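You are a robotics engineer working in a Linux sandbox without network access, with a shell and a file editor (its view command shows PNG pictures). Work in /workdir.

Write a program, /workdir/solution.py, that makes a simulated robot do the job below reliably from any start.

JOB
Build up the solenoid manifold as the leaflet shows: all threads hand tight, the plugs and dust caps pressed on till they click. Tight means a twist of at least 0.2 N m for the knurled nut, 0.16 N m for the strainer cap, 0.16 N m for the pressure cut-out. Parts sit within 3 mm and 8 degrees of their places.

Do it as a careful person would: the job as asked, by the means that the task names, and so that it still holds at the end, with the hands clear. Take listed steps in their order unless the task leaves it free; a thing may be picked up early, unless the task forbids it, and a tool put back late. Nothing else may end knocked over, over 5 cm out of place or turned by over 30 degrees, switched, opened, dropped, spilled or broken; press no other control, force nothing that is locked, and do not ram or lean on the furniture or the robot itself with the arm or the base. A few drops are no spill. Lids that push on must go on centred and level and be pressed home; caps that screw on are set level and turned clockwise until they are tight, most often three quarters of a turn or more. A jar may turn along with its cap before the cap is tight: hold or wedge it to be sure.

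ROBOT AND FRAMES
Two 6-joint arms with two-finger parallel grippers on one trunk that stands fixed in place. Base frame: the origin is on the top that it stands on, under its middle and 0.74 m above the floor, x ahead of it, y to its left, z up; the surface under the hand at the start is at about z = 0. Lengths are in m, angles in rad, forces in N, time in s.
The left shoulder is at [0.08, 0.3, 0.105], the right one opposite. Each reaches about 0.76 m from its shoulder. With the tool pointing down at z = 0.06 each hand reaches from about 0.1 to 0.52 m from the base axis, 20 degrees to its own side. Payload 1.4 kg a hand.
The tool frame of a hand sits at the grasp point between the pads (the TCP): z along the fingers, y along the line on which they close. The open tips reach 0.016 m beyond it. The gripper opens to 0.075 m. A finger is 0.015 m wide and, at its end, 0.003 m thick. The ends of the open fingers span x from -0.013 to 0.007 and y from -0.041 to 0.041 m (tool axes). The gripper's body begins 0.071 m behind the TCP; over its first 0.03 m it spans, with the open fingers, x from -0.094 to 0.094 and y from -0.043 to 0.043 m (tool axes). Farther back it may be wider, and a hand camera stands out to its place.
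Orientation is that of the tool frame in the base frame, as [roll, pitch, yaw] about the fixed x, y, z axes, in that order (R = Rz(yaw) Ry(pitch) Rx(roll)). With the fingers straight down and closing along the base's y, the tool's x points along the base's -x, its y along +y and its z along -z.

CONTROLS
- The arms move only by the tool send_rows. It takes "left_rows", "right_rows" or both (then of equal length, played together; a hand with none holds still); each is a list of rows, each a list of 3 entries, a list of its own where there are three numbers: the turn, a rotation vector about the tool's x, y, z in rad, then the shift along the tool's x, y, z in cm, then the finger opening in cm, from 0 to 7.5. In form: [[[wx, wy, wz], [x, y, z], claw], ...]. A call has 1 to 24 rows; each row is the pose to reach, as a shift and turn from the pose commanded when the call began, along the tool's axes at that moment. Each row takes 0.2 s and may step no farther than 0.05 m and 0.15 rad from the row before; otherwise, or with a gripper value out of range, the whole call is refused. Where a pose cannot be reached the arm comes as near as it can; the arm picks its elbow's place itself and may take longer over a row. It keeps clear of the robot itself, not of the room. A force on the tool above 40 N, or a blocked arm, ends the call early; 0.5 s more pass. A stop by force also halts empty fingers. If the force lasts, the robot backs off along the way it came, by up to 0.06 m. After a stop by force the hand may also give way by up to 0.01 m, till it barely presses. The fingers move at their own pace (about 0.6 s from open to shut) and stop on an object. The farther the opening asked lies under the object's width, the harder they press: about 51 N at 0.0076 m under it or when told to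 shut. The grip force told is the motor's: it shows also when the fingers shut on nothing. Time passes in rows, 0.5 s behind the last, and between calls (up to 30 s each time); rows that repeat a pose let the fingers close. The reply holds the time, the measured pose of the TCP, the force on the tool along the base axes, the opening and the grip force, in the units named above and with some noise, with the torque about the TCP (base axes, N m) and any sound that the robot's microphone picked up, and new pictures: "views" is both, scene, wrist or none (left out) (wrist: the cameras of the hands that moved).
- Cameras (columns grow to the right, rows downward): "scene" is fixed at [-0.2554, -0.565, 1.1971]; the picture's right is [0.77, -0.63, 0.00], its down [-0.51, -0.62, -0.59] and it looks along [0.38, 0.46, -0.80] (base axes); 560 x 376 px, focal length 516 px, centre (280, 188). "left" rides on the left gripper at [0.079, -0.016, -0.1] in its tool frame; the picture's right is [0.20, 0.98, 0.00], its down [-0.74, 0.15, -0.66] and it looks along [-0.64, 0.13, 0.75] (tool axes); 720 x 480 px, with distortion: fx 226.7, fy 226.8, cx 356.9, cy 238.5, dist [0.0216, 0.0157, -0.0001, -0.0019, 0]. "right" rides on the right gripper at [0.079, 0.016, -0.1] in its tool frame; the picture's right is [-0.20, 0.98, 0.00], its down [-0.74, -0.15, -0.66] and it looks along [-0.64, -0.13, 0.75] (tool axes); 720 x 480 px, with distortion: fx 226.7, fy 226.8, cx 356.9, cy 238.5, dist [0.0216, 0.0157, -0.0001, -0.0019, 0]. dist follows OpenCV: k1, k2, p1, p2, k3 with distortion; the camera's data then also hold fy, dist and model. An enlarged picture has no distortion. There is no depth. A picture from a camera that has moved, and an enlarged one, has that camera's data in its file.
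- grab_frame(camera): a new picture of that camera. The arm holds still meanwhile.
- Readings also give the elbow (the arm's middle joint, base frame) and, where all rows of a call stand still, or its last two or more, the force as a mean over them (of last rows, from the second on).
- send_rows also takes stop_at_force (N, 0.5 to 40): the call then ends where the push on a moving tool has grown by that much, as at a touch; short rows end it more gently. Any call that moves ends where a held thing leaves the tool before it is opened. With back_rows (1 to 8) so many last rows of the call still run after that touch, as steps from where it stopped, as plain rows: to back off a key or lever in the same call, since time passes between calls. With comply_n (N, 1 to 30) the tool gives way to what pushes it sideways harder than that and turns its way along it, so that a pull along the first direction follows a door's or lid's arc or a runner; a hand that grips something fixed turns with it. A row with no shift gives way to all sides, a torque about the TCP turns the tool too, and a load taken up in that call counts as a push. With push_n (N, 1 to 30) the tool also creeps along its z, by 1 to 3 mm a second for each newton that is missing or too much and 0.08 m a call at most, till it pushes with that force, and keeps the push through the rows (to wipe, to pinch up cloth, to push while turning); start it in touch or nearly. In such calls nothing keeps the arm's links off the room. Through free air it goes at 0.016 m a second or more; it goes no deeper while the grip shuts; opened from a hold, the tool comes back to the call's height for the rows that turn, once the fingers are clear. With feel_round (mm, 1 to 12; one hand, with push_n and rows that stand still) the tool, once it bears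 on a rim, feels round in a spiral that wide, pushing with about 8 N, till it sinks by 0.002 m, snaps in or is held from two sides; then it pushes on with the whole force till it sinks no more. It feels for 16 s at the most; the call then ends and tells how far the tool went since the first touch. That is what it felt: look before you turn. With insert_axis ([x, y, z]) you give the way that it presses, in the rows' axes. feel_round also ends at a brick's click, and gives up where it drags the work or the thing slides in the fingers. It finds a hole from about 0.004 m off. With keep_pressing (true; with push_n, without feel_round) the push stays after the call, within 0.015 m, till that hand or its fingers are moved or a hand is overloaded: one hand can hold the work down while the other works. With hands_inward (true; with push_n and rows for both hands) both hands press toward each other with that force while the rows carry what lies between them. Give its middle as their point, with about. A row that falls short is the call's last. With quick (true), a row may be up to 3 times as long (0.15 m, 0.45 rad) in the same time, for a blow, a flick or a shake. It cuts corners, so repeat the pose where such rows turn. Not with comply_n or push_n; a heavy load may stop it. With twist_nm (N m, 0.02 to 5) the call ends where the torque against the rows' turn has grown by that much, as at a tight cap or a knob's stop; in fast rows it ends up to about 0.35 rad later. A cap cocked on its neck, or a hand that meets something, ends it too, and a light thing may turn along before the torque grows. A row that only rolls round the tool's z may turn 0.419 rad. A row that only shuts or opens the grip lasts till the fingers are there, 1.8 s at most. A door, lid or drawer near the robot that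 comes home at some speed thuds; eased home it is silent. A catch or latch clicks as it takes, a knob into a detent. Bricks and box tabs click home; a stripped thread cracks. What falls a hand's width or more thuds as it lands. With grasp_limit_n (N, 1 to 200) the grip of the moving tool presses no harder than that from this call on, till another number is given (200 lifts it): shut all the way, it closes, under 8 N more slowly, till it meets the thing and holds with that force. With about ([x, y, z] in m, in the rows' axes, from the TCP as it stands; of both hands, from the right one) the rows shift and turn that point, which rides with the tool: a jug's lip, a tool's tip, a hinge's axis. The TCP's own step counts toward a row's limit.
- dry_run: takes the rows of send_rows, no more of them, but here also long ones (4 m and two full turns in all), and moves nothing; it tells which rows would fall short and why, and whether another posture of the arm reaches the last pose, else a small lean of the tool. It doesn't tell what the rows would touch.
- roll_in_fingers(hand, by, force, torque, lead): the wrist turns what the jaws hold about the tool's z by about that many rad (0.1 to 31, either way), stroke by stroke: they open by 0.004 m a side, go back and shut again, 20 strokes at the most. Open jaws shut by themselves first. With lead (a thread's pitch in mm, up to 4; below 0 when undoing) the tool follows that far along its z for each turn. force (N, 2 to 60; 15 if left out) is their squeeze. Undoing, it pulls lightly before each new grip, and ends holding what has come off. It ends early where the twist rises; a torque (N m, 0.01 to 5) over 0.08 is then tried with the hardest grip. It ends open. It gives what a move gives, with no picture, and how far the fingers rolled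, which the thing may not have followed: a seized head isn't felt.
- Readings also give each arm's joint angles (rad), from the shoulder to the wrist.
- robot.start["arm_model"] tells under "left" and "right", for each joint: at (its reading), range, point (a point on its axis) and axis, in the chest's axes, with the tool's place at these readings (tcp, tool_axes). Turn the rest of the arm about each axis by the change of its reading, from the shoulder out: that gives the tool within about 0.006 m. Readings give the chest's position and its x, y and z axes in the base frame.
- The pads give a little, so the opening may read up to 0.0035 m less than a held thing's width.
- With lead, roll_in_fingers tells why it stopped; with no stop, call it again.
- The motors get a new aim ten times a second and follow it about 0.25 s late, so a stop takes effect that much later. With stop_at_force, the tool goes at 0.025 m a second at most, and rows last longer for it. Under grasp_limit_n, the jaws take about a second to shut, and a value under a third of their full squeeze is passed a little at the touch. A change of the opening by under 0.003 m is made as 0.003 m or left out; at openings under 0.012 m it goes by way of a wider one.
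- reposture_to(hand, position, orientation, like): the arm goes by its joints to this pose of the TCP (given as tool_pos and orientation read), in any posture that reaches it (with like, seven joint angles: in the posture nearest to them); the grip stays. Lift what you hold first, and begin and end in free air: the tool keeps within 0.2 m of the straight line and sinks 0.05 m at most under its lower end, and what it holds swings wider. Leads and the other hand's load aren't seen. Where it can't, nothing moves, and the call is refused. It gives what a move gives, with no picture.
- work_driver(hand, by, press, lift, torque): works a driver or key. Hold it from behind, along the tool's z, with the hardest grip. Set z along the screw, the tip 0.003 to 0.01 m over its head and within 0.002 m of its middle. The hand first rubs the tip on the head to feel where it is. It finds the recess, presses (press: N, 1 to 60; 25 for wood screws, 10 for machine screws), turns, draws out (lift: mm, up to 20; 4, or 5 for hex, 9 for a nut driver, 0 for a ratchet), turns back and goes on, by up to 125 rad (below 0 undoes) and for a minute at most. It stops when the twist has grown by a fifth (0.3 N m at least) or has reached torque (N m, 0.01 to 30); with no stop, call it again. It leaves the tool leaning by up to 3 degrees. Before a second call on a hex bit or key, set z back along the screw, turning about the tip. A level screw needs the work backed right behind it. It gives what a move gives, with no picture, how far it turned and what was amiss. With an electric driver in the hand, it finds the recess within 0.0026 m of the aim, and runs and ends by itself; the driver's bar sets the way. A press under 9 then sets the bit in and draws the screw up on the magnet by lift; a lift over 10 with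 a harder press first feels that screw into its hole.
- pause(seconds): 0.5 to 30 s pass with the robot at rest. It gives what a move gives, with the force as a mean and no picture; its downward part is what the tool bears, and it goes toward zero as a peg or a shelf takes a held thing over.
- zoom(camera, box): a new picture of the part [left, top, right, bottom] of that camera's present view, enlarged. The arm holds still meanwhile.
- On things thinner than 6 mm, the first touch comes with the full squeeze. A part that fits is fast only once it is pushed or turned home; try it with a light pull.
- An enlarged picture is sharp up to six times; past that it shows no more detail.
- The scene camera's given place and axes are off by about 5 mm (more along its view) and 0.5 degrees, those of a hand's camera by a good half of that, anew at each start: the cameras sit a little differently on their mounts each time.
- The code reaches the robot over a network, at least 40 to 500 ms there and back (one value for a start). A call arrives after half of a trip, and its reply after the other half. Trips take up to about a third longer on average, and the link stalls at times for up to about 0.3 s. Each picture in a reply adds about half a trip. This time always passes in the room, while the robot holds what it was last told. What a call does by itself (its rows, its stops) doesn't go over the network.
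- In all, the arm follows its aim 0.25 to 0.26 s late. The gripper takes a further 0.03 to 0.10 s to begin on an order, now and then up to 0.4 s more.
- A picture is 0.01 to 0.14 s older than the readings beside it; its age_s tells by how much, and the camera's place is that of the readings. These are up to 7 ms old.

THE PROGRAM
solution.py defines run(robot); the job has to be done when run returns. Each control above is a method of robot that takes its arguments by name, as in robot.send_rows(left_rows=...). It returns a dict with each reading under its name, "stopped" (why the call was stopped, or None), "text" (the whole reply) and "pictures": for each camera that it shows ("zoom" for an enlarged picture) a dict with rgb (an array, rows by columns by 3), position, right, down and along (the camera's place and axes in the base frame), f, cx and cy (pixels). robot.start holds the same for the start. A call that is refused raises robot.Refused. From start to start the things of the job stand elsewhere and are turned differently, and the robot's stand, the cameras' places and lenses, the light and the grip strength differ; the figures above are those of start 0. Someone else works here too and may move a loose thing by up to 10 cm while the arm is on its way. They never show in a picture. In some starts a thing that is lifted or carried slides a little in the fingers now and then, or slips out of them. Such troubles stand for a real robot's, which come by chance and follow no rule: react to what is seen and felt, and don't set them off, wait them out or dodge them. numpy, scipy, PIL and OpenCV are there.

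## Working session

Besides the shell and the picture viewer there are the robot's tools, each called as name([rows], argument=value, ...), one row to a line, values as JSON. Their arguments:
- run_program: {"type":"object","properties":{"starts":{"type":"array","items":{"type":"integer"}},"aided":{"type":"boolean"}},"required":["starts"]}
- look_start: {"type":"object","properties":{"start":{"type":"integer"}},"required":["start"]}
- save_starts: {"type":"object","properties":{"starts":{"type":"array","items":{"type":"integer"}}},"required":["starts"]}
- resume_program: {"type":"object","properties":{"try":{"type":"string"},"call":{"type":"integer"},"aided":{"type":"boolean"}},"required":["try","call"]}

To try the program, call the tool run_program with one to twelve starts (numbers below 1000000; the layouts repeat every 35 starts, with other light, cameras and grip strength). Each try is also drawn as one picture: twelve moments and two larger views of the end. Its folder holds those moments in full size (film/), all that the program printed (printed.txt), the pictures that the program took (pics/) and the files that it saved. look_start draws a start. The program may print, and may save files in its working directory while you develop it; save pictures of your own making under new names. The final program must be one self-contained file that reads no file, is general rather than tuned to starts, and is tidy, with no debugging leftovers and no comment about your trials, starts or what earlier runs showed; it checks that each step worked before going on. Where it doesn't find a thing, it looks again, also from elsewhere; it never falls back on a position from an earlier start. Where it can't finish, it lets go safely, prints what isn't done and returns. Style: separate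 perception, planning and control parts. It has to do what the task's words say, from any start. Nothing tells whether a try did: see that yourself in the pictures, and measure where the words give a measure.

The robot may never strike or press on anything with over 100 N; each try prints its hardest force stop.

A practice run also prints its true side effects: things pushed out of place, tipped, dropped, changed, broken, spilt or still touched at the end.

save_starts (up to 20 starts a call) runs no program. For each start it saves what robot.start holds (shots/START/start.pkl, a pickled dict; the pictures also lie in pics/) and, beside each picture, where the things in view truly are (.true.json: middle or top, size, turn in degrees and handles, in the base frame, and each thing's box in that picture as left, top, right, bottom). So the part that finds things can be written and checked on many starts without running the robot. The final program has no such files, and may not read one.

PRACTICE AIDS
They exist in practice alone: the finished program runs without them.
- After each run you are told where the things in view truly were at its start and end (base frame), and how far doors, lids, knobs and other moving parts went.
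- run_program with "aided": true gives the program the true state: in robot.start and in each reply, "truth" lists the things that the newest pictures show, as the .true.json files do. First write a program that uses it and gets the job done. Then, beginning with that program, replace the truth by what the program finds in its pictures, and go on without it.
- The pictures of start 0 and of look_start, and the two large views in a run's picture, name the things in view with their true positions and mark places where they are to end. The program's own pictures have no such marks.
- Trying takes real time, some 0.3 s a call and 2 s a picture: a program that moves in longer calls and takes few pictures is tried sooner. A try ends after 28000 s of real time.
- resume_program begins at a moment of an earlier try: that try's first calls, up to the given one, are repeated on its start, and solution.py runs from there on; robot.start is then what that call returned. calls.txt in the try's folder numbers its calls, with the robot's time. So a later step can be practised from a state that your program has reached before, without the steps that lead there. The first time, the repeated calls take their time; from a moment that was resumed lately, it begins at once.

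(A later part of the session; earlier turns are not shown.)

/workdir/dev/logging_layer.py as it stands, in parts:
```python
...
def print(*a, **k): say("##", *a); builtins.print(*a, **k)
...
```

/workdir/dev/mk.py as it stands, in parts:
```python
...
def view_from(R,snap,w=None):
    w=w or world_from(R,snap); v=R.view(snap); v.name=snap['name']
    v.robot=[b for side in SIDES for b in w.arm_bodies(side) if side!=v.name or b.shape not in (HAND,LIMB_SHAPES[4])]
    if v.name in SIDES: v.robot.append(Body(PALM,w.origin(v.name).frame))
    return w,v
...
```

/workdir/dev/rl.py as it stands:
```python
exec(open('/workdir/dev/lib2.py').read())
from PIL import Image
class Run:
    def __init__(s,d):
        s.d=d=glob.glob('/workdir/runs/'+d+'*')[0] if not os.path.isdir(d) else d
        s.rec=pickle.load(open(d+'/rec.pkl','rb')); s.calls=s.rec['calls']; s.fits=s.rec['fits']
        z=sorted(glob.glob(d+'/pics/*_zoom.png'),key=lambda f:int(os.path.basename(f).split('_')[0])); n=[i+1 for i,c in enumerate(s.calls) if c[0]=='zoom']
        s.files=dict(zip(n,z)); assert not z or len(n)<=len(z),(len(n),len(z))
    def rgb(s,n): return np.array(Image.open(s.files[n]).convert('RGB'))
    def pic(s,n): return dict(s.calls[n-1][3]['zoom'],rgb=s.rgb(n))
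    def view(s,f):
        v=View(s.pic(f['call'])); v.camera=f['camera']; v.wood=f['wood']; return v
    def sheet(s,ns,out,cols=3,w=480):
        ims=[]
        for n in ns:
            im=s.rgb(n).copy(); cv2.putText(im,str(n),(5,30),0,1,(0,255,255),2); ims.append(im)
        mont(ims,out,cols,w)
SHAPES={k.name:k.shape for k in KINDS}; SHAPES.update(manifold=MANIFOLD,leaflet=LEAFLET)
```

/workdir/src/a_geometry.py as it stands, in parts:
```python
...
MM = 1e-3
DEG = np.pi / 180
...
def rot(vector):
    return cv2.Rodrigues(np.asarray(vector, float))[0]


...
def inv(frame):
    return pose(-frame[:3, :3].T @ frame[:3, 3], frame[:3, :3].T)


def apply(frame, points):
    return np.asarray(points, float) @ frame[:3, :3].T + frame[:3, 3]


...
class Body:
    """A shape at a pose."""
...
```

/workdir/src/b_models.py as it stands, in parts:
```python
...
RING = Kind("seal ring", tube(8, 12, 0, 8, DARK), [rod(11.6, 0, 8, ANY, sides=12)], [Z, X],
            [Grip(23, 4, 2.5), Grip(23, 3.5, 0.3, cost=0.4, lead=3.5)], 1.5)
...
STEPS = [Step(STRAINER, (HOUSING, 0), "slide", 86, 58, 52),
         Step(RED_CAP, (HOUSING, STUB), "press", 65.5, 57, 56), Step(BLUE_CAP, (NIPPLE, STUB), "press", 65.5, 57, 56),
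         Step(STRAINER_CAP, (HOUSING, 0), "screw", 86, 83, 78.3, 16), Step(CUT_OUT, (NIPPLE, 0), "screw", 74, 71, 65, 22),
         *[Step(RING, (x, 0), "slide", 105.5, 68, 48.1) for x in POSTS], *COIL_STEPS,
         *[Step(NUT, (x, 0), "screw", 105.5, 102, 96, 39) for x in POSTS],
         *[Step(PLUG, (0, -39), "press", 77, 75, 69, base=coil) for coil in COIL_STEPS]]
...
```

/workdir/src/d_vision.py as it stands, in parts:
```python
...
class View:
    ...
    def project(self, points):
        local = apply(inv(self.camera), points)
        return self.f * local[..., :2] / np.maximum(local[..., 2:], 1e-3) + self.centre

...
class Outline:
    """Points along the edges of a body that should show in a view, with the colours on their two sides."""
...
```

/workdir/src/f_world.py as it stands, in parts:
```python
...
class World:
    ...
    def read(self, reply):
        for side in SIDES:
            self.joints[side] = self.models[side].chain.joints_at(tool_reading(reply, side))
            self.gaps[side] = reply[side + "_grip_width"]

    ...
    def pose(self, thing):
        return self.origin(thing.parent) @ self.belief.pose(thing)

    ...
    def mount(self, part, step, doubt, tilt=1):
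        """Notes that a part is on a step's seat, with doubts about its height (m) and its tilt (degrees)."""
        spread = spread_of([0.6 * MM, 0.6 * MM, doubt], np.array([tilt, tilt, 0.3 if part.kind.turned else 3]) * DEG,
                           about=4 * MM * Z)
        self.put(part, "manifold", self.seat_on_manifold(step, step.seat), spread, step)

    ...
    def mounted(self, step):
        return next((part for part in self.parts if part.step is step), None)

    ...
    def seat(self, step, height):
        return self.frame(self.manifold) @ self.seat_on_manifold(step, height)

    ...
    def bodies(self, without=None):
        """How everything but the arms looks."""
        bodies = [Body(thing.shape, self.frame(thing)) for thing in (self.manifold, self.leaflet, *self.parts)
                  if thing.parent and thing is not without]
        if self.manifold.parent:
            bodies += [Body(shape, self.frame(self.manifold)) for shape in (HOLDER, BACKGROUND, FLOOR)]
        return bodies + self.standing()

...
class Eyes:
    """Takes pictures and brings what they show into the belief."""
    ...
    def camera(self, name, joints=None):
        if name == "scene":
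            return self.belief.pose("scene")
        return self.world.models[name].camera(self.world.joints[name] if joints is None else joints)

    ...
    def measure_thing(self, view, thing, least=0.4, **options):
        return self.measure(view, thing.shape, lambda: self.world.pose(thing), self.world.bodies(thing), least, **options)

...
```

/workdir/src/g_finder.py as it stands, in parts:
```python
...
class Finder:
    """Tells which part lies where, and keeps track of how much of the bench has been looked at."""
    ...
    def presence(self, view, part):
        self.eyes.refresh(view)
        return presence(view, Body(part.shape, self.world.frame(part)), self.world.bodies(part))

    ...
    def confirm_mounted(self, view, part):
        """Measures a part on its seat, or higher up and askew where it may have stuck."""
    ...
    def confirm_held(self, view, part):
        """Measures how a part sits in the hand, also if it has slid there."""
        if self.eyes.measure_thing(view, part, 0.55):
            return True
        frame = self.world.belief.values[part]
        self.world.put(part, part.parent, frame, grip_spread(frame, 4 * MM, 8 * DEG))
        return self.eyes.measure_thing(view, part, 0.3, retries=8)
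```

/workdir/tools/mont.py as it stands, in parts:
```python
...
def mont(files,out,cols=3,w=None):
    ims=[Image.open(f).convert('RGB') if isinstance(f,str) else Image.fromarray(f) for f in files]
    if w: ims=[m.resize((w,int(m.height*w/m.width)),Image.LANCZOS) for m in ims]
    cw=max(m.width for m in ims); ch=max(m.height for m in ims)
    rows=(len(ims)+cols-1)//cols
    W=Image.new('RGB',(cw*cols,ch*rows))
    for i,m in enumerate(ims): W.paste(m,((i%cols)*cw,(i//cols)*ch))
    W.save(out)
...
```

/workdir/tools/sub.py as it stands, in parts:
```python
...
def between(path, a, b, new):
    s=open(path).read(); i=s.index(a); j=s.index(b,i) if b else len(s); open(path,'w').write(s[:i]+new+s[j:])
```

```bash
cd /workdir && sed -n 1,150p src/b_models.py
```

```text
# =====================================================================================================================
# Models: the parts, the fixtures and the robot, with sizes in millimetres
# =====================================================================================================================

WOOD, DARK, SLATE, LIGHT, STEEL, BRASS, COPPER, RED, GREEN, BLUE, ANY = range(11)

# Share, mean and spread of (log red/green, log blue/green, log brightness), relative to the bench's wood.
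COLOUR_MODES = {
    WOOD: [(0.9, (0, 0, -0.05), (0.04, 0.06, 0.22)), (0.1, (-0.02, 0.03, -0.5), (0.04, 0.07, 0.25))],
    DARK: [(0.8, (-0.15, 0.27, -1.2), (0.06, 0.08, 0.45)), (0.2, (-0.05, 0.12, -1.7), (0.1, 0.12, 0.4))],
    SLATE: [(1, (-0.14, 0.27, -0.75), (0.06, 0.08, 0.35))],
    LIGHT: [(0.6, (-0.17, 0.26, 0.2), (0.05, 0.07, 0.25)), (0.4, (-0.14, 0.23, -0.5), (0.06, 0.08, 0.35))],
    STEEL: [(0.7, (0, 0.04, -0.55), (0.07, 0.12, 0.35)), (0.3, (-0.16, 0.27, 0), (0.05, 0.07, 0.4))],
    BRASS: [(0.9, (0.1, -0.65, -0.7), (0.12, 0.22, 0.55)), (0.1, (-0.21, -0.15, 0.35), (0.05, 0.22, 0.2))],
    COPPER: [(1, (0.38, -0.18, -0.5), (0.2, 0.17, 0.45))],
    RED: [(1, (1.1, 0.2, -0.85), (0.24, 0.13, 0.45))],
    GREEN: [(1, (-0.9, -0.28, -1.0), (0.3, 0.18, 0.5))],
    BLUE: [(1, (-0.62, 0.85, -0.65), (0.18, 0.16, 0.5))],
}

TOOL_DOWN = np.diag([-1.0, 1.0, -1.0])
TIP = 16 * MM
WIDEST = 75 * MM

# A grip closes through a point at a height on the part's axis (or aside from it), with the finger tips a depth beyond
# that point, which lies a lead ahead of their middle. Its turns (degrees) take the part's y axis to the line of closing.
ALONG_X, ALONG_Y, ALONG_Z = (90 * Z, 270 * Z), (0 * Z, 180 * Z), (90 * X, 270 * X)
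Grip = collections.namedtuple("Grip", "width height depth turns cost aside lead", defaults=[ALONG_Y[:1], 0, 0, 0])
Grasp = collections.namedtuple("Grasp", "frame width cost")


class Kind:
    """A kind of part, standing on its origin: its looks, hull, sides to rest on, grasps and squeeze (N) for carrying."""

    def __init__(self, name, solids, hull, ups, grips, squeeze, turned=True):
        self.name, self.shape, self.hull, self.squeeze = name, Shape(solids), Shape(hull), squeeze
        self.turned, self.height = turned, self.hull.corners[:, 2].max()
        self.colour = max(solids, key=lambda solid: solid.half.prod()).colour
        self.rests, self.lowest_up = [self.resting(up) for up in ups], min(up[2] for up in ups)
        slants = np.arange(15 * DEG, np.arccos(self.lowest_up), 30 * DEG)
        self.leanings = [self.resting(rot(yaw * Z) @ rot(slant * Y) @ Z) for slant in slants
                         for yaw in np.arange(0, 6, 9 if turned else 0.52 / np.sin(slant))]
        self.grasps = [Grasp(pose(np.array([0, grip.aside, grip.height]) * MM, turn * DEG)
                             @ pose(turn=rot(pitch * DEG * Y) @ TOOL_DOWN)
                             @ pose((-grip.lead * MM, 0, grip.depth * MM - TIP)), grip.width * MM, grip.cost)
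                       for grip in grips for turn in grip.turns for pitch in np.arange(-180, 180, 7.5)]
        # The turns about its axis that leave the part as it is.
        self.spins = np.array([pose(turn=spin * DEG * Z) for spin in range(0, 360, 15 if turned else 360)])

    def resting(self, up):
        """The pose in which the part, with one of its directions up, touches the bench over the origin."""
        turn = rot(np.pi * X if up[2] < -0.99 else turn_between(up, Z))
        return pose(-(self.hull.corners @ turn[2]).min() * Z - (turn @ self.hull.middle) * (1, 1, 0), turn)


def coil_solids(colour):
    walls = [((-13.3, -11), (-10.3, 10.3)), ((11, 13.3), (-10.3, 10.3)), ((-13.3, 13.3), (8.1, 10.3)),
             ((-13.3, 13.3), (-10.3, -8.1))]
    return [block((-19, 19), (-19, 19), (0, 40), colour), rod(12.6, 39, 40.05, LIGHT), rod(7.1, 39, 40.1, ANY),
            block((-14.3, 14.3), (-19.05, 0), (26.3, 36.8), LIGHT), block((-13.4, 13.4), (-51.7, -19), (0.3, 11.7), colour),
            *[block(xs, ys, (11.7, 20.8), DARK, at=(0, -39, 0)) for xs, ys in walls]]


def coil_kind(name, colour):
    hull = [block((-19, 19), (-19, 19), (0, 40), ANY), block((-13.4, 13.4), (-52, -19), (0.4, 20.8), ANY)]
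    grips = [Grip(38, 19, 7, ALONG_X), Grip(38, 31, 6, ALONG_Y, 0.3), Grip(38, 31, 5, ALONG_X, 0.6),
             Grip(40, 20, 9, ALONG_Z, 0.6)]
    return Kind(name, coil_solids(colour), hull, [Z, X, -X, -Y, -Z], grips, 30, turned=False)


def dust_cap_kind(name, colour):
    return Kind(name, [lathe([(10.8, 0), (10.8, 13.9), (9.9, 16)], colour), rod(7.7, -0.05, 1, ANY)],
                [rod(10.8, 0, 16, ANY, sides=12)], [Z, X, -Z],
                [Grip(21.6, 9, 5), *[Grip(21.6, height, 2.5, cost=1, lead=2.5) for height in (5, 11)]], 35)


RING = Kind("seal ring", tube(8, 12, 0, 8, DARK), [rod(11.6, 0, 8, ANY, sides=12)], [Z, X],
            [Grip(23, 4, 2.5), Grip(23, 3.5, 0.3, cost=0.4, lead=3.5)], 1.5)
NUT = Kind("knurled nut", [lathe([(14, 4), (14, 14.9), (12.75, 16)], BRASS), rod(9, 0, 4, BRASS),
                           rod(6.1, 15, 16.05, ANY), rod(6.7, -0.05, 1, ANY)],
           [rod(9, 0, 4, ANY, sides=12), rod(13.6, 4, 16, ANY, sides=12)], [Z, X, -Z],
           [Grip(27, 10.5, 3.5), Grip(27, 8.5, 3, cost=1)], 25)
STRAINER_CAP = Kind("strainer cap", [lathe([(17.75, 0), (17.75, 24.7), (15.9, 27)], BRASS), rod(14.2, -0.05, 1, ANY)],
                    [rod(17.75, 0, 27, ANY, sides=12)], [Z, X, -Z], [Grip(35.5, 17, 7), Grip(35.5, 9, 6, cost=1)], 30)
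STRAINER = Kind("mesh strainer", [rod(9.85, 0, 41.9, STEEL), rod(10, 41.9, 48, STEEL), rod(10, 48, 48.02, LIGHT),
                                  rod(7.6, 47, 48.05, DARK)],
                [rod(10, 0, 48, ANY, sides=12)], [Z, X, -Z], [Grip(20, 39, 6), Grip(20, 30, 5, cost=0.3)], 10)
CUT_OUT = Kind("pressure cut-out",
               [rod(8.6, 0, 10.3, BRASS, sharp=False), lathe([(10.8, 10.3), (13.2, 11.9), (13.2, 18.6)], STEEL),
                rod(13.5, 18.6, 22.5, RED), lathe([(14, 22.5), (14, 43.5), (12.2, 45)], LIGHT), rod(7.7, 45, 46, DARK),
                rod(6.3, -0.05, 1, ANY)],
               [rod(9, 0, 10.3, ANY, sides=12), rod(13.2, 10.3, 46, ANY, sides=12)], [X, Z, -Z],
               [Grip(26.5, 32, 6), Grip(26.5, 26, 4, cost=1), Grip(46, 23, 5, ALONG_Z, 1)], 25)
PLUG = Kind("coil plug",
            [block((-9.3, 9.3), (-6.85, 6.85), (0, 9.3), DARK), block((-12.5, 12.5), (-12.5, 12.5), (9.3, 36), LIGHT, 2.5),
             rod(7.4, 12.5, 18.5, LIGHT, at=(0, 0, 22.9), axis=-Y, sides=6),
             lathe([(6.75, 18.5), (6.75, 25.2), (5.8, 25.9)], DARK, at=(0, 0, 22.9), axis=-Y)],
            [block((-9.3, 9.3), (-6.85, 6.85), (0, 9.3), ANY), block((-12.5, 12.5), (-12.5, 12.5), (9.3, 36), ANY),
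             rod(7.4, 12.5, 25.9, ANY, at=(0, 0, 22.9), axis=-Y, sides=8)], [X, -X, Z, -Y, -Z],
            [Grip(25, 25, 6, ALONG_X), Grip(38.4, 22.9, 6, ALONG_Y, 0.3, -6.7), Grip(36, 18, 4, ALONG_Z, 0.3),
             Grip(25, 18, 5, ALONG_X, 1)], 30, turned=False)
RED_CAP, BLUE_CAP = dust_cap_kind("red dust cap", RED), dust_cap_kind("blue dust cap", BLUE)
BLUE_COIL, GREEN_COIL = coil_kind("blue coil", BLUE), coil_kind("green coil", GREEN)
RED_COIL = coil_kind("red coil", RED)

POSTS = (-72, 0, 72)
HOUSING, NIPPLE, STUB = -148, 148, 61.9


def manifold_solids():
    """The manifold about the bench under its middle post; x runs from the housing to the nipple, y to the back."""
    solids = [block((-184, 184), (-29.1, 84.1), (0, 8), SLATE), rod(7, HOUSING, NIPPLE, COPPER, at=(0, 0, 28.6), axis=X),
              block((-45.3, 45.3), (-24.9, -12.3), (8, 8.1), LIGHT)]
    for x in POSTS:
        at, branch = (x, 0, 0), (x, 0, 28.6)
        solids += [block((-17, 17), (-16, 16), (15.5, 40), BRASS, 3, at=at),
                   rod(13.7, 40, 48.1, BRASS, at=at, sides=6, phase=np.pi / 6), rod(7, 48.1, 94.3, STEEL, at=at),
                   lathe([(5.8, 94.3), (5.8, 103), (5.2, 105.4)], STEEL, at=at),
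                   block((-13.25, 13.25), (19.8, 22.7), (35.4, 71.2), STEEL, at=at),
                   rod(5.75, 0, 65.75, COPPER, at=branch, axis=Y), rod(6.7, 65.75, 77.2, BRASS, at=branch, axis=Y)]
    housing, nipple = (HOUSING, 0, 0), (NIPPLE, 0, 0)
    solids += [rod(14.55, 8, 72.7, BRASS, at=housing), rod(12.8, 72.7, 85.7, BRASS, at=housing),
               rod(10.7, 84.7, 85.75, ANY, at=housing), rod(11.2, 17.3, 44, BRASS, at=nipple, sides=6),
               rod(4, 44, 56.7, COPPER, at=nipple), rod(7.1, 56.7, 62.7, BRASS, at=nipple, sides=6),
               lathe([(5.4, 62.7), (5.4, 71.3), (3.6, 73.7)], BRASS, at=nipple)]
    for x, side, colour in ((HOUSING, -1, RED), (NIPPLE, 1, BLUE)):
        solids += [rod(7.4, 0, STUB - 8, COPPER, at=(x, 0, 28.6), axis=Y), rod(7.4, 36.6, 65.1, COPPER, at=(x, STUB, 0)),
                   rod(6.5, 64.1, 65.15, ANY, at=(x, STUB, 0)),
                   rod(7.4, -8, 8, COPPER, at=(x, STUB - 5, 33.6), axis=unit(Y + Z), sharp=False),
                   block((x - 14.2, x + 14.2), (47.1, 77), (8, 8.1), colour),
                   block((-7.4, 7.4), (-14.2, 14.2), (8, 34.5), COPPER, at=(110 * side, 0, 0)),
                   *[rod(4.7, 8, 13, STEEL, at=(110 * side, y, 0), sides=6) for y in (-17.1, 70.4)]]
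    return solids


MANIFOLD = Shape(manifold_solids())

# A part's place on the manifold (on a coil, if it has a base), how it goes on, the heights of its foot where it meets
# its seat, to which it is lowered without force and where it ends, and the turn (rad) that takes a thread home.
Step = collections.namedtuple("Step", "kind place method mouth rest seat turn base", defaults=[0, None])
COIL_STEPS = [Step(kind, (x, 0), "slide", 105.5, 56, 56) for kind, x in zip((BLUE_COIL, GREEN_COIL, RED_COIL), POSTS)]
STEPS = [Step(STRAINER, (HOUSING, 0), "slide", 86, 58, 52),
         Step(RED_CAP, (HOUSING, STUB), "press", 65.5, 57, 56), Step(BLUE_CAP, (NIPPLE, STUB), "press", 65.5, 57, 56),
         Step(STRAINER_CAP, (HOUSING, 0), "screw", 86, 83, 78.3, 16), Step(CUT_OUT, (NIPPLE, 0), "screw", 74, 71, 65, 22),
         *[Step(RING, (x, 0), "slide", 105.5, 68, 48.1) for x in POSTS], *COIL_STEPS,
         *[Step(NUT, (x, 0), "screw", 105.5, 102, 96, 39) for x in POSTS],
         *[Step(PLUG, (0, -39), "press", 77, 75, 69, base=coil) for coil in COIL_STEPS]]

# What stands at a fixed place beside the manifold: the plug holder, the cans, the rail, and the floor round the bench.
HOLDER = Shape([block((-95, 95), (-22, 22), (0, 13), WOOD, at=(319, -26, 0)),
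```

```bash
cd /workdir && sed -n 150,383p src/h_planning.py
```

```text
# A pose at which a part is taken or left, how far it is lifted there, and the step whose seat it is, if any.
Station = collections.namedtuple("Station", "frame lift cost step")


class Hold(collections.namedtuple("Hold", "side station grasp spin opening stroke cost")):
    """A way to hold a part at a station; the stroke is the angle by which the hand can turn it clockwise from there."""

    @property
    def tool(self):
        return self.station.frame @ self.spin @ self.grasp.frame


def seat_station(world, step):
    return Station(world.seat(step, step.rest), max(step.mouth - step.rest + 10, 22) * MM, 0, step)


class Router:
    """Finds the cheapest chain of pick-ups and set-downs, by either arm, that ends with a part at a station."""

    MOVE = 2.5  # The cost of moving the part once.
    CONTENT = 0.5  # How much worse than hoped a hold may be before others are looked into.
    NOTCH, LONGEST_STROKE = 7.5 * DEG, 2.75

    def __init__(self, world, part, failed=(), extra=()):
        self.world, self.part, self.kind, self.failed = world, part, part.kind, failed
        self.spaces = [Space(world, side, WIDEST, part, True, extra) for side in SIDES]
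        self.here, grasps = Station(world.frame(part), HOVER, 0, None), list(part.kind.grasps)
        if part.parent in SIDES:
            grasps.append(part.grasp._replace(frame=inv(world.belief.values[part]), cost=0))
            grasps += [part.grasp._replace(cost=1)] if world.sits_as(part, part.grasp) else []
        self.begin(grasps)

    def begin(self, grasps):
        self.grasps, self.frames = grasps, np.array([grasp.frame for grasp in grasps])
        self.stations, self.costs, self.holds = [], np.zeros((0, 2, len(grasps))), {}
        self.add([self.here])

    def hopeful_costs(self, station, arm, grasps):
        """By grasps and spins: the tool poses at a station, and their costs if nothing is in the way."""
        tools = station.frame @ self.kind.spins @ self.frames[grasps, None]
        costs, model = np.full(tools.shape[:2], np.inf), self.spaces[arm].model
        level = (np.abs(tools[..., 2, 1]) < 0.42) & (tools[..., 2, 2] < -0.45)
        hand = hand_beads(40, model.camera_y)
        level[level] = (tools[level][:, 2, :3] @ hand[:, :3].T - hand[:, 3]).min(1) + tools[level][:, 2, 3] > 0.5 * MM
        if level.any():
            tilt = np.arccos(-tools[level][:, 2, 2].clip(-1, 1))
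            joints, room = model.inverse(tools[level])
            room = np.minimum(room, model.inverse(pose(station.lift * Z) @ tools[level])[1])
            way = swept(joints - self.world.joints[model.side])
            cramped, slanted = (0.045, 12 * DEG) if station.step else (0.02, 60 * DEG)
            costs[level] = (np.where(room > 0.015, cramped / np.abs(room), np.inf) + 0.1 * np.abs(joints[:, 5])
                            + 8 * np.maximum(-0.35 - joints[:, 1], 0) + 30 * tools[level][:, 2, 1] ** 2
                            + 1.5 * np.maximum(joints[:, 0] - 1.2, 0) + (tilt / slanted) ** 2
                            + 3 * (1 - guard_distances(self.world, tools[level]) / 0.04) ** 2
                            + np.minimum(way, 0.3) * (3 if station is self.here else 0.5))
        return tools, costs + np.array([self.grasps[k].cost for k in grasps])[:, None]

    def add(self, stations):
        every = np.arange(len(self.grasps))
        self.stations += stations
        costs = [[self.hopeful_costs(station, arm, every)[1].min(1) for arm in range(2)] for station in stations]
        self.costs = np.r_[self.costs, np.reshape(costs, (-1, 2, len(every)))]

    def failed_twice(self, side, tool):
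        return sum(side == hold.side and (separation(tool, hold.tool) < (0.012, 12 * DEG)).all() for hold in self.failed) > 1

    def check(self, index, arm, grasp):
        """The best hold with a grasp at a station, now with regard to what is in the way."""
        station, space, width = self.stations[index], self.spaces[arm], self.grasps[grasp].width
        tools, costs = (values[0] for values in self.hopeful_costs(station, arm, [grasp]))
        best = Hold(SIDES[arm], station, self.grasps[grasp], None, WIDEST, 0, np.inf)
        if station.step and station.step.method == "screw":
            return self.for_turning(best, space, costs.min())
        in_hand = self.part.parent in SIDES and grasp >= len(self.kind.grasps)
        for spin in np.argsort(costs):
            if costs[spin] >= best.cost:
                break
            tool = tools[spin]
            if self.failed_twice(best.side, tool):
                continue
            heights = np.linspace(0, station.lift, 5)
            joints = space.model.inverse(np.array([shifted(tool, height * Z) for height in heights]))[0]
            shut = space.distances(joints[:1], width - 3 * MM, False, 0.012)[1][0] if station.step else np.inf
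            for play in (4 * MM,) if station.step else (9 * MM, 5 * MM, 3 * MM):
                opening = min(width + 2 * play, WIDEST)
                above, apart = (values.min() for values in space.distances(joints, opening, False, 0.012))
                fingers = hand_beads(round(opening / MM), space.model.camera_y)
                own = clearances([Body(self.kind.hull, station.frame)], apply(tool, fingers[:, :3]), fingers[:, 3], 0.01)
                if above < 0.5 * MM or (own.min() < 0 and not in_hand) or shut < 0.3 * MM:
                    break
                cost = costs[spin] + 3 * (1 - min(apart, play + 2 * MM, 10 * MM) / (10 * MM)) ** 2 + 0.6 * MM / above
                if apart > 0.5 * MM and cost < best.cost:
                    best = best._replace(spin=self.kind.spins[spin], opening=opening, cost=cost)
                if apart > play:
                    break
        return best

    def for_turning(self, hold, space, cost):
        """The hold from which the hand can make the longest clockwise stroke."""
        station, opening = hold.station, hold.grasp.width + 8 * MM
        spins = np.array([pose(turn=-angle * Z) for angle in np.arange(0, 2 * np.pi - 0.01, self.NOTCH)])
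        tools, free = station.frame @ spins @ hold.grasp.frame, np.full(len(spins), np.isfinite(cost))
        for height in ((station.step.seat - station.step.rest) * MM, station.lift):
            joints, room = space.model.inverse(pose(height * Z) @ tools)
            free &= (room > 0.025) & (np.abs(joints[:, 5]) < 1.9)
            if free.any():
                free[free] = space.distances(joints[free], opening, False, 0.012)[1] > 3.5 * MM
        strokes = np.array([0 if self.failed_twice(hold.side, tool) else (np.roll(free, -k).argmin() - 1) * self.NOTCH
                            for k, tool in enumerate(tools)]).clip(0, self.LONGEST_STROKE)
        best = (strokes - 0.05 * np.abs(joints[:, 5])).argmax()
        if strokes[best] < 0.35:
            return hold
        return hold._replace(spin=spins[best], opening=opening, stroke=strokes[best],
                             cost=cost + 0.5 + 1.2 / strokes[best] ** 2)

    def best_hold(self, index):
        """The best hold at one station with any grasp, or None."""
        best = None
        for arm, grasp in sorted(np.ndindex(self.costs.shape[1:]), key=lambda link: self.costs[index][link]):
            if self.costs[index, arm, grasp] >= (best.cost if best else np.inf):
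                break
            hold = self.check(index, arm, grasp)
            best = hold if hold.cost < (best.cost if best else np.inf) else best
        return best

    def pick_up(self):
        """The best hold where the part lies, or None; if need be, one that is shallow, off centre or askew."""
        self.begin(self.kind.grasps)
        hopeful, hold = np.flatnonzero(np.isfinite(self.costs[0]).any(0)), self.best_hold(0)
        if hold or not len(hopeful):
            return hold
        most = np.array([4 * MM, 0, min(6 * MM, self.kind.height / 4), 12 * DEG, 5 * DEG, 15 * DEG])
        tip, square, askew = pose(TIP * Z), [], []
        for k in RANDOM.choice(hopeful, 60 if self.kind.turned else 900):
            shares, grasp = RANDOM.uniform([-1, 0, -1, -1, -1, -1], [1, 0, 0, 1, 1, 1]), self.grasps[k]
            for grasps, way in ((square, shares * most * (1, 0, 1, 0, 1, 0)), (askew, shares * most)):
                grasps.append(Grasp(grasp.frame @ nudged(tip, way) @ inv(tip), grasp.width, 0.3 * shares @ shares))
        self.begin(askew)
        if hold := self.best_hold(0):
            grasp = next(grasp for grasp, other in zip(square, askew) if other is hold.grasp)
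            return hold._replace(grasp=grasp, spin=hold.spin @ hold.grasp.frame @ inv(grasp.frame))
        return None

    def cheapest(self, goals):
        """The cheapest chain by the present costs, as (station, arm, grasp) for each pick-up and set-down."""
        arrive = np.full(len(self.stations), np.inf)
        carry = np.full(self.costs.shape[1:], np.inf)
        extra = np.array([station.cost for station in self.stations])
        if self.part.parent in SIDES:
            carry[SIDES.index(self.part.parent), len(self.kind.grasps):] = 0
        else:
            arrive[0] = 0
        layers, best = [], (np.inf, [])
        for _ in range(5):
            taken = None
            if np.isfinite(arrive).any():
                totals = arrive[:, None, None] + self.costs + self.MOVE
                carry, taken = totals.min(0), totals.argmin(0)
            totals = (carry + self.costs).reshape(len(arrive), -1)
            arrive = totals.min(1) + extra
            layers.append((taken, totals.argmin(1)))
            station = goals[arrive[goals].argmin()]
            if arrive[station] < best[0]:
                best = (arrive[station], [])
                for taken, brought in layers[::-1]:
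                    hold = divmod(brought[station], len(self.grasps))
                    best[1].insert(0, (station, *hold))
                    if taken is not None:
                        station = taken[hold]
                        best[1].insert(0, (station, *hold))
            arrive[[0, *goals]] = np.inf
            if np.isinf(arrive).all():
                break
        return best

    def solve(self, goals):
        """Checks only what lies on the cheapest chain, until that chain holds."""
        while True:
            cost, chain = self.cheapest(goals)
            unchecked = [link for link in chain if link not in self.holds]
            if not unchecked:
                return cost, [self.holds[link] for link in chain]
            for link in unchecked:
                self.holds[link] = self.check(*link)
                self.costs[link] = max(self.holds[link].cost - self.CONTENT, self.costs[link] - 0.2)
                if np.isinf(self.costs[link]):
                    break

    def stopovers(self, toward, upright=0.0):
        """Stations on the free bench on the way to a place, with a bonus for those where the part stands upright."""
        world, here = self.world, self.here.frame[:3, 3]
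        spots = GRID[::7, ::7].reshape(-1, 3)
        reach = np.min([np.linalg.norm(spots[:, :2] - model.chain.base, axis=1) for model in world.models.values()], axis=0)
        spots = spots[(reach > 0.16) & (reach < 0.42) & (spots[:, 0] > 0.07) & (np.abs(spots[:, 1]) < 0.55)]
        free = clearances(self.spaces[0].obstacles, spots, np.zeros(len(spots)), 0.12) - self.kind.hull.radius
        costs = (0.012 / np.maximum(free, 1e-4) + np.linalg.norm(spots - here, axis=1)
                 + np.linalg.norm(spots - toward, axis=1))
        chosen = []
        for k in np.argsort(costs):
            apart = 0.045 if abs(spots[k, 1]) < 0.08 else 0.08
            if free[k] > 0.015 and all(np.linalg.norm(spots[k] - spots[other]) > apart for other in chosen):
                chosen.append(k)
        chosen = sorted(chosen, key=lambda k: costs[k] - 0.5 * (abs(spots[k, 1]) < 0.08))[:14]
        return [Station(frame, HOVER, costs[k] + upright * (frame[2, 2] < 0.9), None) for k in chosen
                for frame in resting_frames(self.kind, spots[k] * (1, 1, 0), self.kind.rests, 30)]

    def put_away(self):
        """The holds that bring the part to a free place; one that sits too deep in the hand is let go just over it."""
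        places = self.stopovers(self.here.frame[:3, 3], 2 * self.MOVE)
        for drop in (0, 4 * MM, 10 * MM, 20 * MM) if self.part.parent in SIDES else (0,):
            self.add([place._replace(frame=shifted(place.frame, drop * Z)) for place in places])
            if holds := self.solve(list(range(1, len(self.stations))))[1]:
                return holds
        return []

    def plan(self, step=None):
        """The holds that bring the part to a step's seat, or to any free place on the bench; empty if there are none."""
        if self.part.parent == "bench" and not self.best_hold(0):
            return list(filter(None, [self.pick_up()]))
        if step is None:
            return self.put_away()
        self.add([seat_station(self.world, step)])
        if self.part.step is step:
            return list(filter(None, [self.best_hold(1)]))
        cost, holds = self.solve([1])
        if cost < 2 * self.MOVE + 2 - self.MOVE * (self.part.parent in SIDES):
            return holds
        places = self.stopovers(self.stations[1].frame[:3, 3])
        if self.kind is RING:  # A slanted hand that lays a ring flat has to let go just over the bench.
            places += [place._replace(frame=shifted(place.frame, 4 * MM * Z), cost=place.cost + 1.5)
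                       for place in places if place.frame[2, 2] > 0.9]
        self.add(places)
        return self.solve([1])[1]
```

```bash
cd /workdir && python3 - <<'P'
import sys; sys.path.insert(0,'tools')
from sub import *
between('src/g_finder.py','    def confirm_mounted(','    def confirm_held(','''    def confirm_mounted(self, view, part):
        """Measures a part on its seat, or higher up where it may have stuck; a ring may hang askew on its post's end."""
        world, step = self.world, part.step
        self.eyes.measure_thing(view, world.manifold)
        if self.eyes.measure_thing(view, part, 0.45, retries=6):
            return True
        ways = [(9, [world.seat(step, height) for height in np.arange(step.seat, step.mouth + 5, 4)])]
        if part.kind is RING:
            ways.append((30, [world.seat(step, step.mouth - depth) @ pose(turn=slant * DEG * rot(yaw * DEG * Z) @ X)
                              @ pose(-RING.hull.middle)
                              for depth, slant, yaw in itertools.product((2, 7), (20, 40), range(0, 360, 45))]))
        for tilt, starts in ways:
            world.mount(part, step, 30 * MM, tilt)
            if self.eyes.measure_thing(view, part, 0.5, starts=starts):
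                return True
        world.mount(part, step, 4 * MM)
        return False

''')
P
cat tools/sub.py; grep -n "def confirm_held" -B3 -A3 src/g_finder.py; cat dev/lib2.py; grep -n "def spread_of" -A14 src/*.py; grep -n "def difference" -A6 src/*.py;  grep -n "def nudged" -A6 src/*.py; grep -n "HOVER =" src/*
```

```text
def sub(path, old, new, count=1):
    s=open(path).read(); assert s.count(old)>=1,(path,old); assert count!=1 or s.count(old)==1,("ambiguous",path,old); open(path,'w').write(s.replace(old,new) if count!=1 else s.replace(old,new,1))
def between(path, a, b, new):
    s=open(path).read(); i=s.index(a); j=s.index(b,i) if b else len(s); open(path,'w').write(s[:i]+new+s[j:])
203-        world.mount(part, step, 4 * MM)
204-        return False
205-
206:    def confirm_held(self, view, part):
207-        """Measures how a part sits in the hand, also if it has slid there."""
208-        if self.eyes.measure_thing(view, part, 0.55):
209-            return True
import sys,pickle,time,json,glob,os
sys.path.insert(0,'/workdir/tools')
from mont import mont
for _f in ['src/head.py']+sorted(glob.glob('src/[a-z]_*.py',root_dir='/workdir')): exec(compile(open('/workdir/'+_f).read(),_f,'exec'))
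exec(open('/workdir/dev/ba1.py').read())
src/a_geometry.py:219:def spread_of(shifts, turns, frame=np.eye(4), about=np.zeros(3)):
src/a_geometry.py-220-    """The covariance of a pose from deviations along a frame's axes; it turns about a point off its origin."""
src/a_geometry.py-221-    carry = carrying(-about) @ turning(frame)
src/a_geometry.py-222-    return carry @ np.diag(np.r_[np.broadcast_to(shifts, 3), np.broadcast_to(turns, 3)] ** 2) @ carry.T
src/a_geometry.py:44:def difference(to, start):
src/a_geometry.py-45-    """The step with which nudged() takes one frame to the other."""
src/a_geometry.py-46-    return np.r_[to[:3, 3] - start[:3, 3], rotvec(to[:3, :3] @ start[:3, :3].T)]
src/a_geometry.py-47-
src/a_geometry.py-48-
src/a_geometry.py-49-def separation(one, other):
src/a_geometry.py-50-    """How far apart two frames are: the distance and the angle."""
src/a_geometry.py:35:def nudged(frame, step):
src/a_geometry.py-36-    """The frame shifted by step[:3] and turned about its own origin by step[3:], both in the outer axes."""
src/a_geometry.py-37-    return pose(frame[:3, 3] + step[:3], rot(step[3:]) @ frame[:3, :3])
src/a_geometry.py-38-
src/a_geometry.py-39-
src/a_geometry.py-40-def shifted(frame, shift):
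src/a_geometry.py-41-    return pose(frame[:3, 3] + shift, frame[:3, :3])
src/h_planning.py:8:HOVER = 45 * MM
```

```bash
cd /workdir && cat > dev/cm_test.py <<'P'
import sys
exec(open('/workdir/dev/mk.py').read())
R=Run('/workdir/runs/%s_start%s'%(sys.argv[1],sys.argv[2])); step=STEPS[int(sys.argv[3])-1]; ims=[]
for n in map(int,sys.argv[4].split(',')):
    f=[f for f in R.fits if f['call']==n][-1]
    w,v=view_from(R,f); v.joints=f['joints']; v.name=f['name']
    e=Eyes.__new__(Eyes); e.world=w; e.belief=w.belief
    v.aim=inv(e.camera(v.name,v.joints).frame)@v.camera
    last=[]
    def note(view,shape,best,st,sur): last[:]=[best]; print('  ',n,'q%.2f n%d s%.1f'%(best.quality,best.count,sur),np.r_[st[:3]/MM,st[3:]/DEG].round(1))
    e.note=note
    F=Finder(e); p=w.mounted(step) or next(p for p in w.parts[::-1] if p.kind is step.kind); w.mount(p,step,4*MM); t=time.time()
    print(n,F.confirm_mounted(v,p),'presence %.2f'%F.presence(v,p),'%.1fs'%(time.time()-t),(w.belief.values[p][:3,3]/MM).round(1))
    im=R.rgb(n).copy()
    for q in Outline(v,Body(p.shape,last[0].frame),w.bodies(p)).pixels: cv2.circle(im,(int(round(q[0])),int(round(q[1]))),1,(255,0,255),-1)
    c=v.project(apply(last[0].frame,p.shape.middle)).astype(int); ims.append(im[max(c[1]-80,0):c[1]+80,max(c[0]-120,0):c[0]+120])
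mont(ims,'/workdir/pics/a.png',3,480)
P
python3 dev/cm_test.py 037 40 7 389,391,393; python3 - <<'P'
exec(open('/workdir/dev/rl.py').read())
R=Run('/workdir/runs/037_start40')
for n in (374,389,391):
    T=R.calls[n-1][2]['truth']; T=T['things'] if isinstance(T,dict) else T
    print([(t['name'],t['centre'],t['tilt']) for t in T if 'ring' in t['name']])
P
```

```text
   389 q0.60 n1433 s0.1 [ 0.2  0.2 -0.3 -0.   0.   0.1]
   389 q0.10 n161 s1.0 [ 0.1  0.3  3.6 -0.1 -0.1  0. ]
   389 q0.33 n209 s3.1 [-0.2 -0.5 48.  -2.9 -3.3  0.1]
   389 q0.41 n224 s3.2 [  0.9  -0.7  45.7  -5.7 -20.5  -0.1]
389 False presence -0.79 3.8s [ 0.   0.  48.1]
   391 q0.64 n1373 s0.1 [ 0.2  0.2 -0.3 -0.1  0.1 -0.1]
   391 q0.16 n171 s7.5 [-1.1  0.5  8.7 -0.   0.1  0.2]
   391 q0.21 n159 s3.8 [ 1.2 -0.1 32.3 -1.5  1.7 -0. ]
   391 q0.37 n188 s17.1 [-2.5  3.2 50.6 37.7  1.  -0.8]
391 False presence -0.75 3.3s [ 0.   0.  48.1]
   393 q0.67 n1329 s0.1 [ 0.1  0.2 -0.1 -0.   0.1 -0. ]
   393 q0.17 n174 s8.7 [-0.8  0.7 10.   0.1  0.   0.1]
   393 q0.18 n171 s3.3 [-0.2  0.2 52.4 -0.7  0.4 -0. ]
   393 q0.40 n188 s13.8 [-2.1  3.5 50.4 27.2 12.8 -0.7]
393 False presence -0.75 3.2s [ 0.   0.  48.1]
[('seal ring', [0.335, 0.262, 0.111], 3), ('seal ring', [0.35, 0.335, 0.052], 0), ('seal ring', [0.318, 0.597, 0.004], 0)]
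[('seal ring', [0.337, 0.264, 0.103], 49), ('seal ring', [0.35, 0.335, 0.052], 0), ('seal ring', [0.318, 0.597, 0.004], 0)]
[('seal ring', [0.337, 0.264, 0.103], 49), ('seal ring', [0.35, 0.335, 0.052], 0), ('seal ring', [0.318, 0.597, 0.004], 0)]
```

View /workdir/pics/a.png

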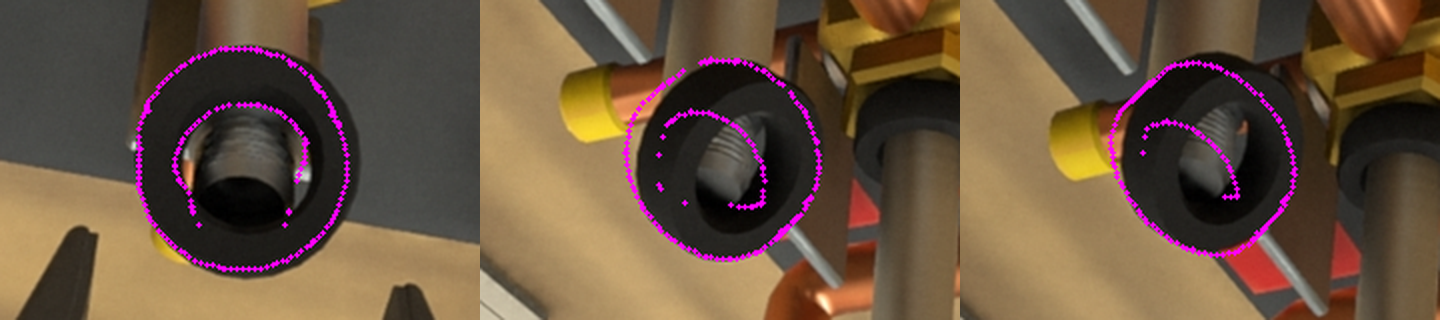

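```bash
cd /workdir && cat > dev/ring_z.py <<'P'
import sys
exec(open('/workdir/dev/rl.py').read())
rows=[]
for d in sorted(glob.glob('/workdir/runs/%s_*'%sys.argv[1]))[:int(sys.argv[2])]:
    R=Run(d); out=[]
    for f in R.fits:
        if f['shape']=='seal ring' and f['frame'][2,3]>0.09 and f['quality']>0.45:
            T=R.calls[f['call']-1][2]['truth']; T=T['things'] if isinstance(T,dict) else T
            T=[t for t in T if 'ring' in t['name'] and t['centre'][2]>0.08]
            if T:
                z=apply(f['frame'],4*MM*Z)[2]/MM-4; out.append('%.0f/%.0f'%(z,T[0]['centre'][2]/MM-4))
    print(d[-7:],' '.join(out))
P
python3 dev/ring_z.py 037 8; python3 dev/ring_z.py 033 12
```

```text
start11 115/118 110/112 99/100 113/116 110/113 96/98 113/114 112/114 109/112 109/112 101/104 101/104
start14 112/116 110/113 101/105 117/117 114/117 114/117 111/114 111/114 94/96 107/109
start15 114/117 110/113 97/99 115/117 110/112 108/112 111/115 114/117 110/113 98/99 113/116 111/116 113/117 110/114 98/100
start19 112/114 110/113 98/100 111/116 115/120 115/120 112/116 112/116 101/104 108/112 115/119 112/115 111/115 99/103 99/103
start40 114/116 111/116 116/120 116/120 112/118 100/106 99/106 126/131 121/123 114/116 99/101 115/117 112/117 115/121 113/119 100/107 96/99 114/99 112/99 113/99 112/99 107/99 112/99 113/99 112/99 111/99 111/99 104/108 117/122 112/117 113/117 101/105 101/105
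start43 115/117 115/117 110/113 100/101 112/118 117/122 117/122 111/118 111/118 100/106 124/125 117/117 110/110 100/101 118/121 111/114 97/99 117/119 110/113 99/101 117/118 112/113 100/100
start72 115/117 113/117 116/121 110/115 98/100 111/114 114/117 111/115 102/105 121/124 117/120 111/115 101/104 114/120 112/118 100/107 100/107 126/127 115/116 111/112 101/100
start77 114/117 110/113 100/100 118/118 117/118 113/114 101/102 115/118 112/116 100/102 113/116 110/113 100/102
start10 114/115 109/110 97/98 114/115 109/110 97/98 113/117 110/114 96/99
start11 112/114 109/111 95/96 114/116 110/112 99/100 112/114 111/113 96/97
start14 113/115 110/112 94/95 95/95 113/115 108/110 96/97 115/116 110/112 92/93 110/110 110/111 99/99
start15 112/114 110/112 95/97 96/93 96/93 114/116 110/113 97/99
start16 114/117 110/111 110/111 98/98 115/117 111/113 109/113 99/101 114/115 110/112 96/97
start17 110/116 116/122 110/117 100/104 113/118 111/116 99/100 112/115 110/113 109/113 100/101 119/120 113/114 111/112 97/98 111/114 109/113 109/113 101/103 112/115 110/115 113/118 110/115 99/100
start18 115/117 115/117 109/112 98/98 112/115 110/112 93/96 112/114 110/113 99/99
start19 112/114 109/111 96/98 112/116 110/114 117/121 115/120 111/115 101/106 101/106 112/115 110/115 114/117 113/117 100/100 114/117 110/113 97/98
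start39 114/117 109/113 98/100 114/117 108/112 98/100 112/116 111/114 110/114 99/99
start43 112/115 109/112 99/100 112/115 110/113 94/95 115/116 110/113 95/97
start47 115/116 110/112 109/112 112/115 111/114 97/98 115/117 110/113 97/98
start48 115/117 110/112 95/97 114/116 110/112 95/96 114/117 111/113 95/96
```

```bash
cd /workdir && cat > dev/ring_ov.py <<'P'
import sys
exec(open('/workdir/dev/mk.py').read())
ims=[]
for a in sys.argv[1:]:
    r,s,ns=a.split(':'); R=Run('/workdir/runs/%s_start%s'%(r,s))
    for n in map(int,ns.split(',')):
        f=[f for f in R.fits if f['call']==n and f['shape']=='seal ring'][-1]
        w,v=view_from(R,f); b=Body(RING.shape,f['frame']); im=cv2.resize(R.rgb(n),None,fx=3,fy=3,interpolation=cv2.INTER_CUBIC); im=np.uint8(255*(im/255.)**0.6)
        for q in Outline(v,b,[o for o in w.bodies() if o.shape is not b.shape]).pixels: cv2.circle(im,(int(round(q[0]*3+1)),int(round(q[1]*3+1))),1,(255,0,255),-1)
        c=(v.project(b.middle)*3).astype(int); im=im[max(c[1]-200,0):c[1]+200,max(c[0]-240,0):c[0]+240].copy()
        cv2.putText(im,'%d gap %.1f'%(n,f['gaps'][f['name']]/MM),(5,25),0,0.8,(0,255,255),2); ims.append(im)
mont(ims,'/workdir/pics/a.png',3,480)
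P
python3 - <<'P'
exec(open('/workdir/dev/rl.py').read())
for d in ('037_start40','033_start17','033_start10'):
    R=Run('/workdir/runs/'+d); print([(f['call'],round(f['gaps'][f['name']]/MM,1)) for f in R.fits if f['shape']=='seal ring' and f['frame'][2,3]>0.09 and f['quality']>0.45][:14])
P
```

```text
[(300, 21.5), (300, 21.5), (304, 21.5), (304, 21.5), (306, 21.5), (312, 21.5), (312, 21.5), (329, 22.9), (333, 22.9), (335, 22.9), (338, 22.9), (364, 21.5), (364, 21.5), (368, 21.5)]
[(356, 22.6), (360, 22.6), (363, 22.6), (370, 22.6), (375, 22.6), (379, 22.6), (386, 23.5), (422, 22.6), (424, 22.6), (424, 22.6), (429, 24.1), (443, 23.8), (447, 23.8), (449, 23.8)]
[(393, 23.4), (395, 23.4), (398, 23.5), (439, 23.0), (442, 23.0), (446, 23.0), (490, 22.6), (492, 22.6), (499, 24.3)]
```

```bash
cd /workdir && python3 dev/ring_ov.py 037:40:368,371,333 033:17:360 033:10:395,442
```

```text
(no output)
```

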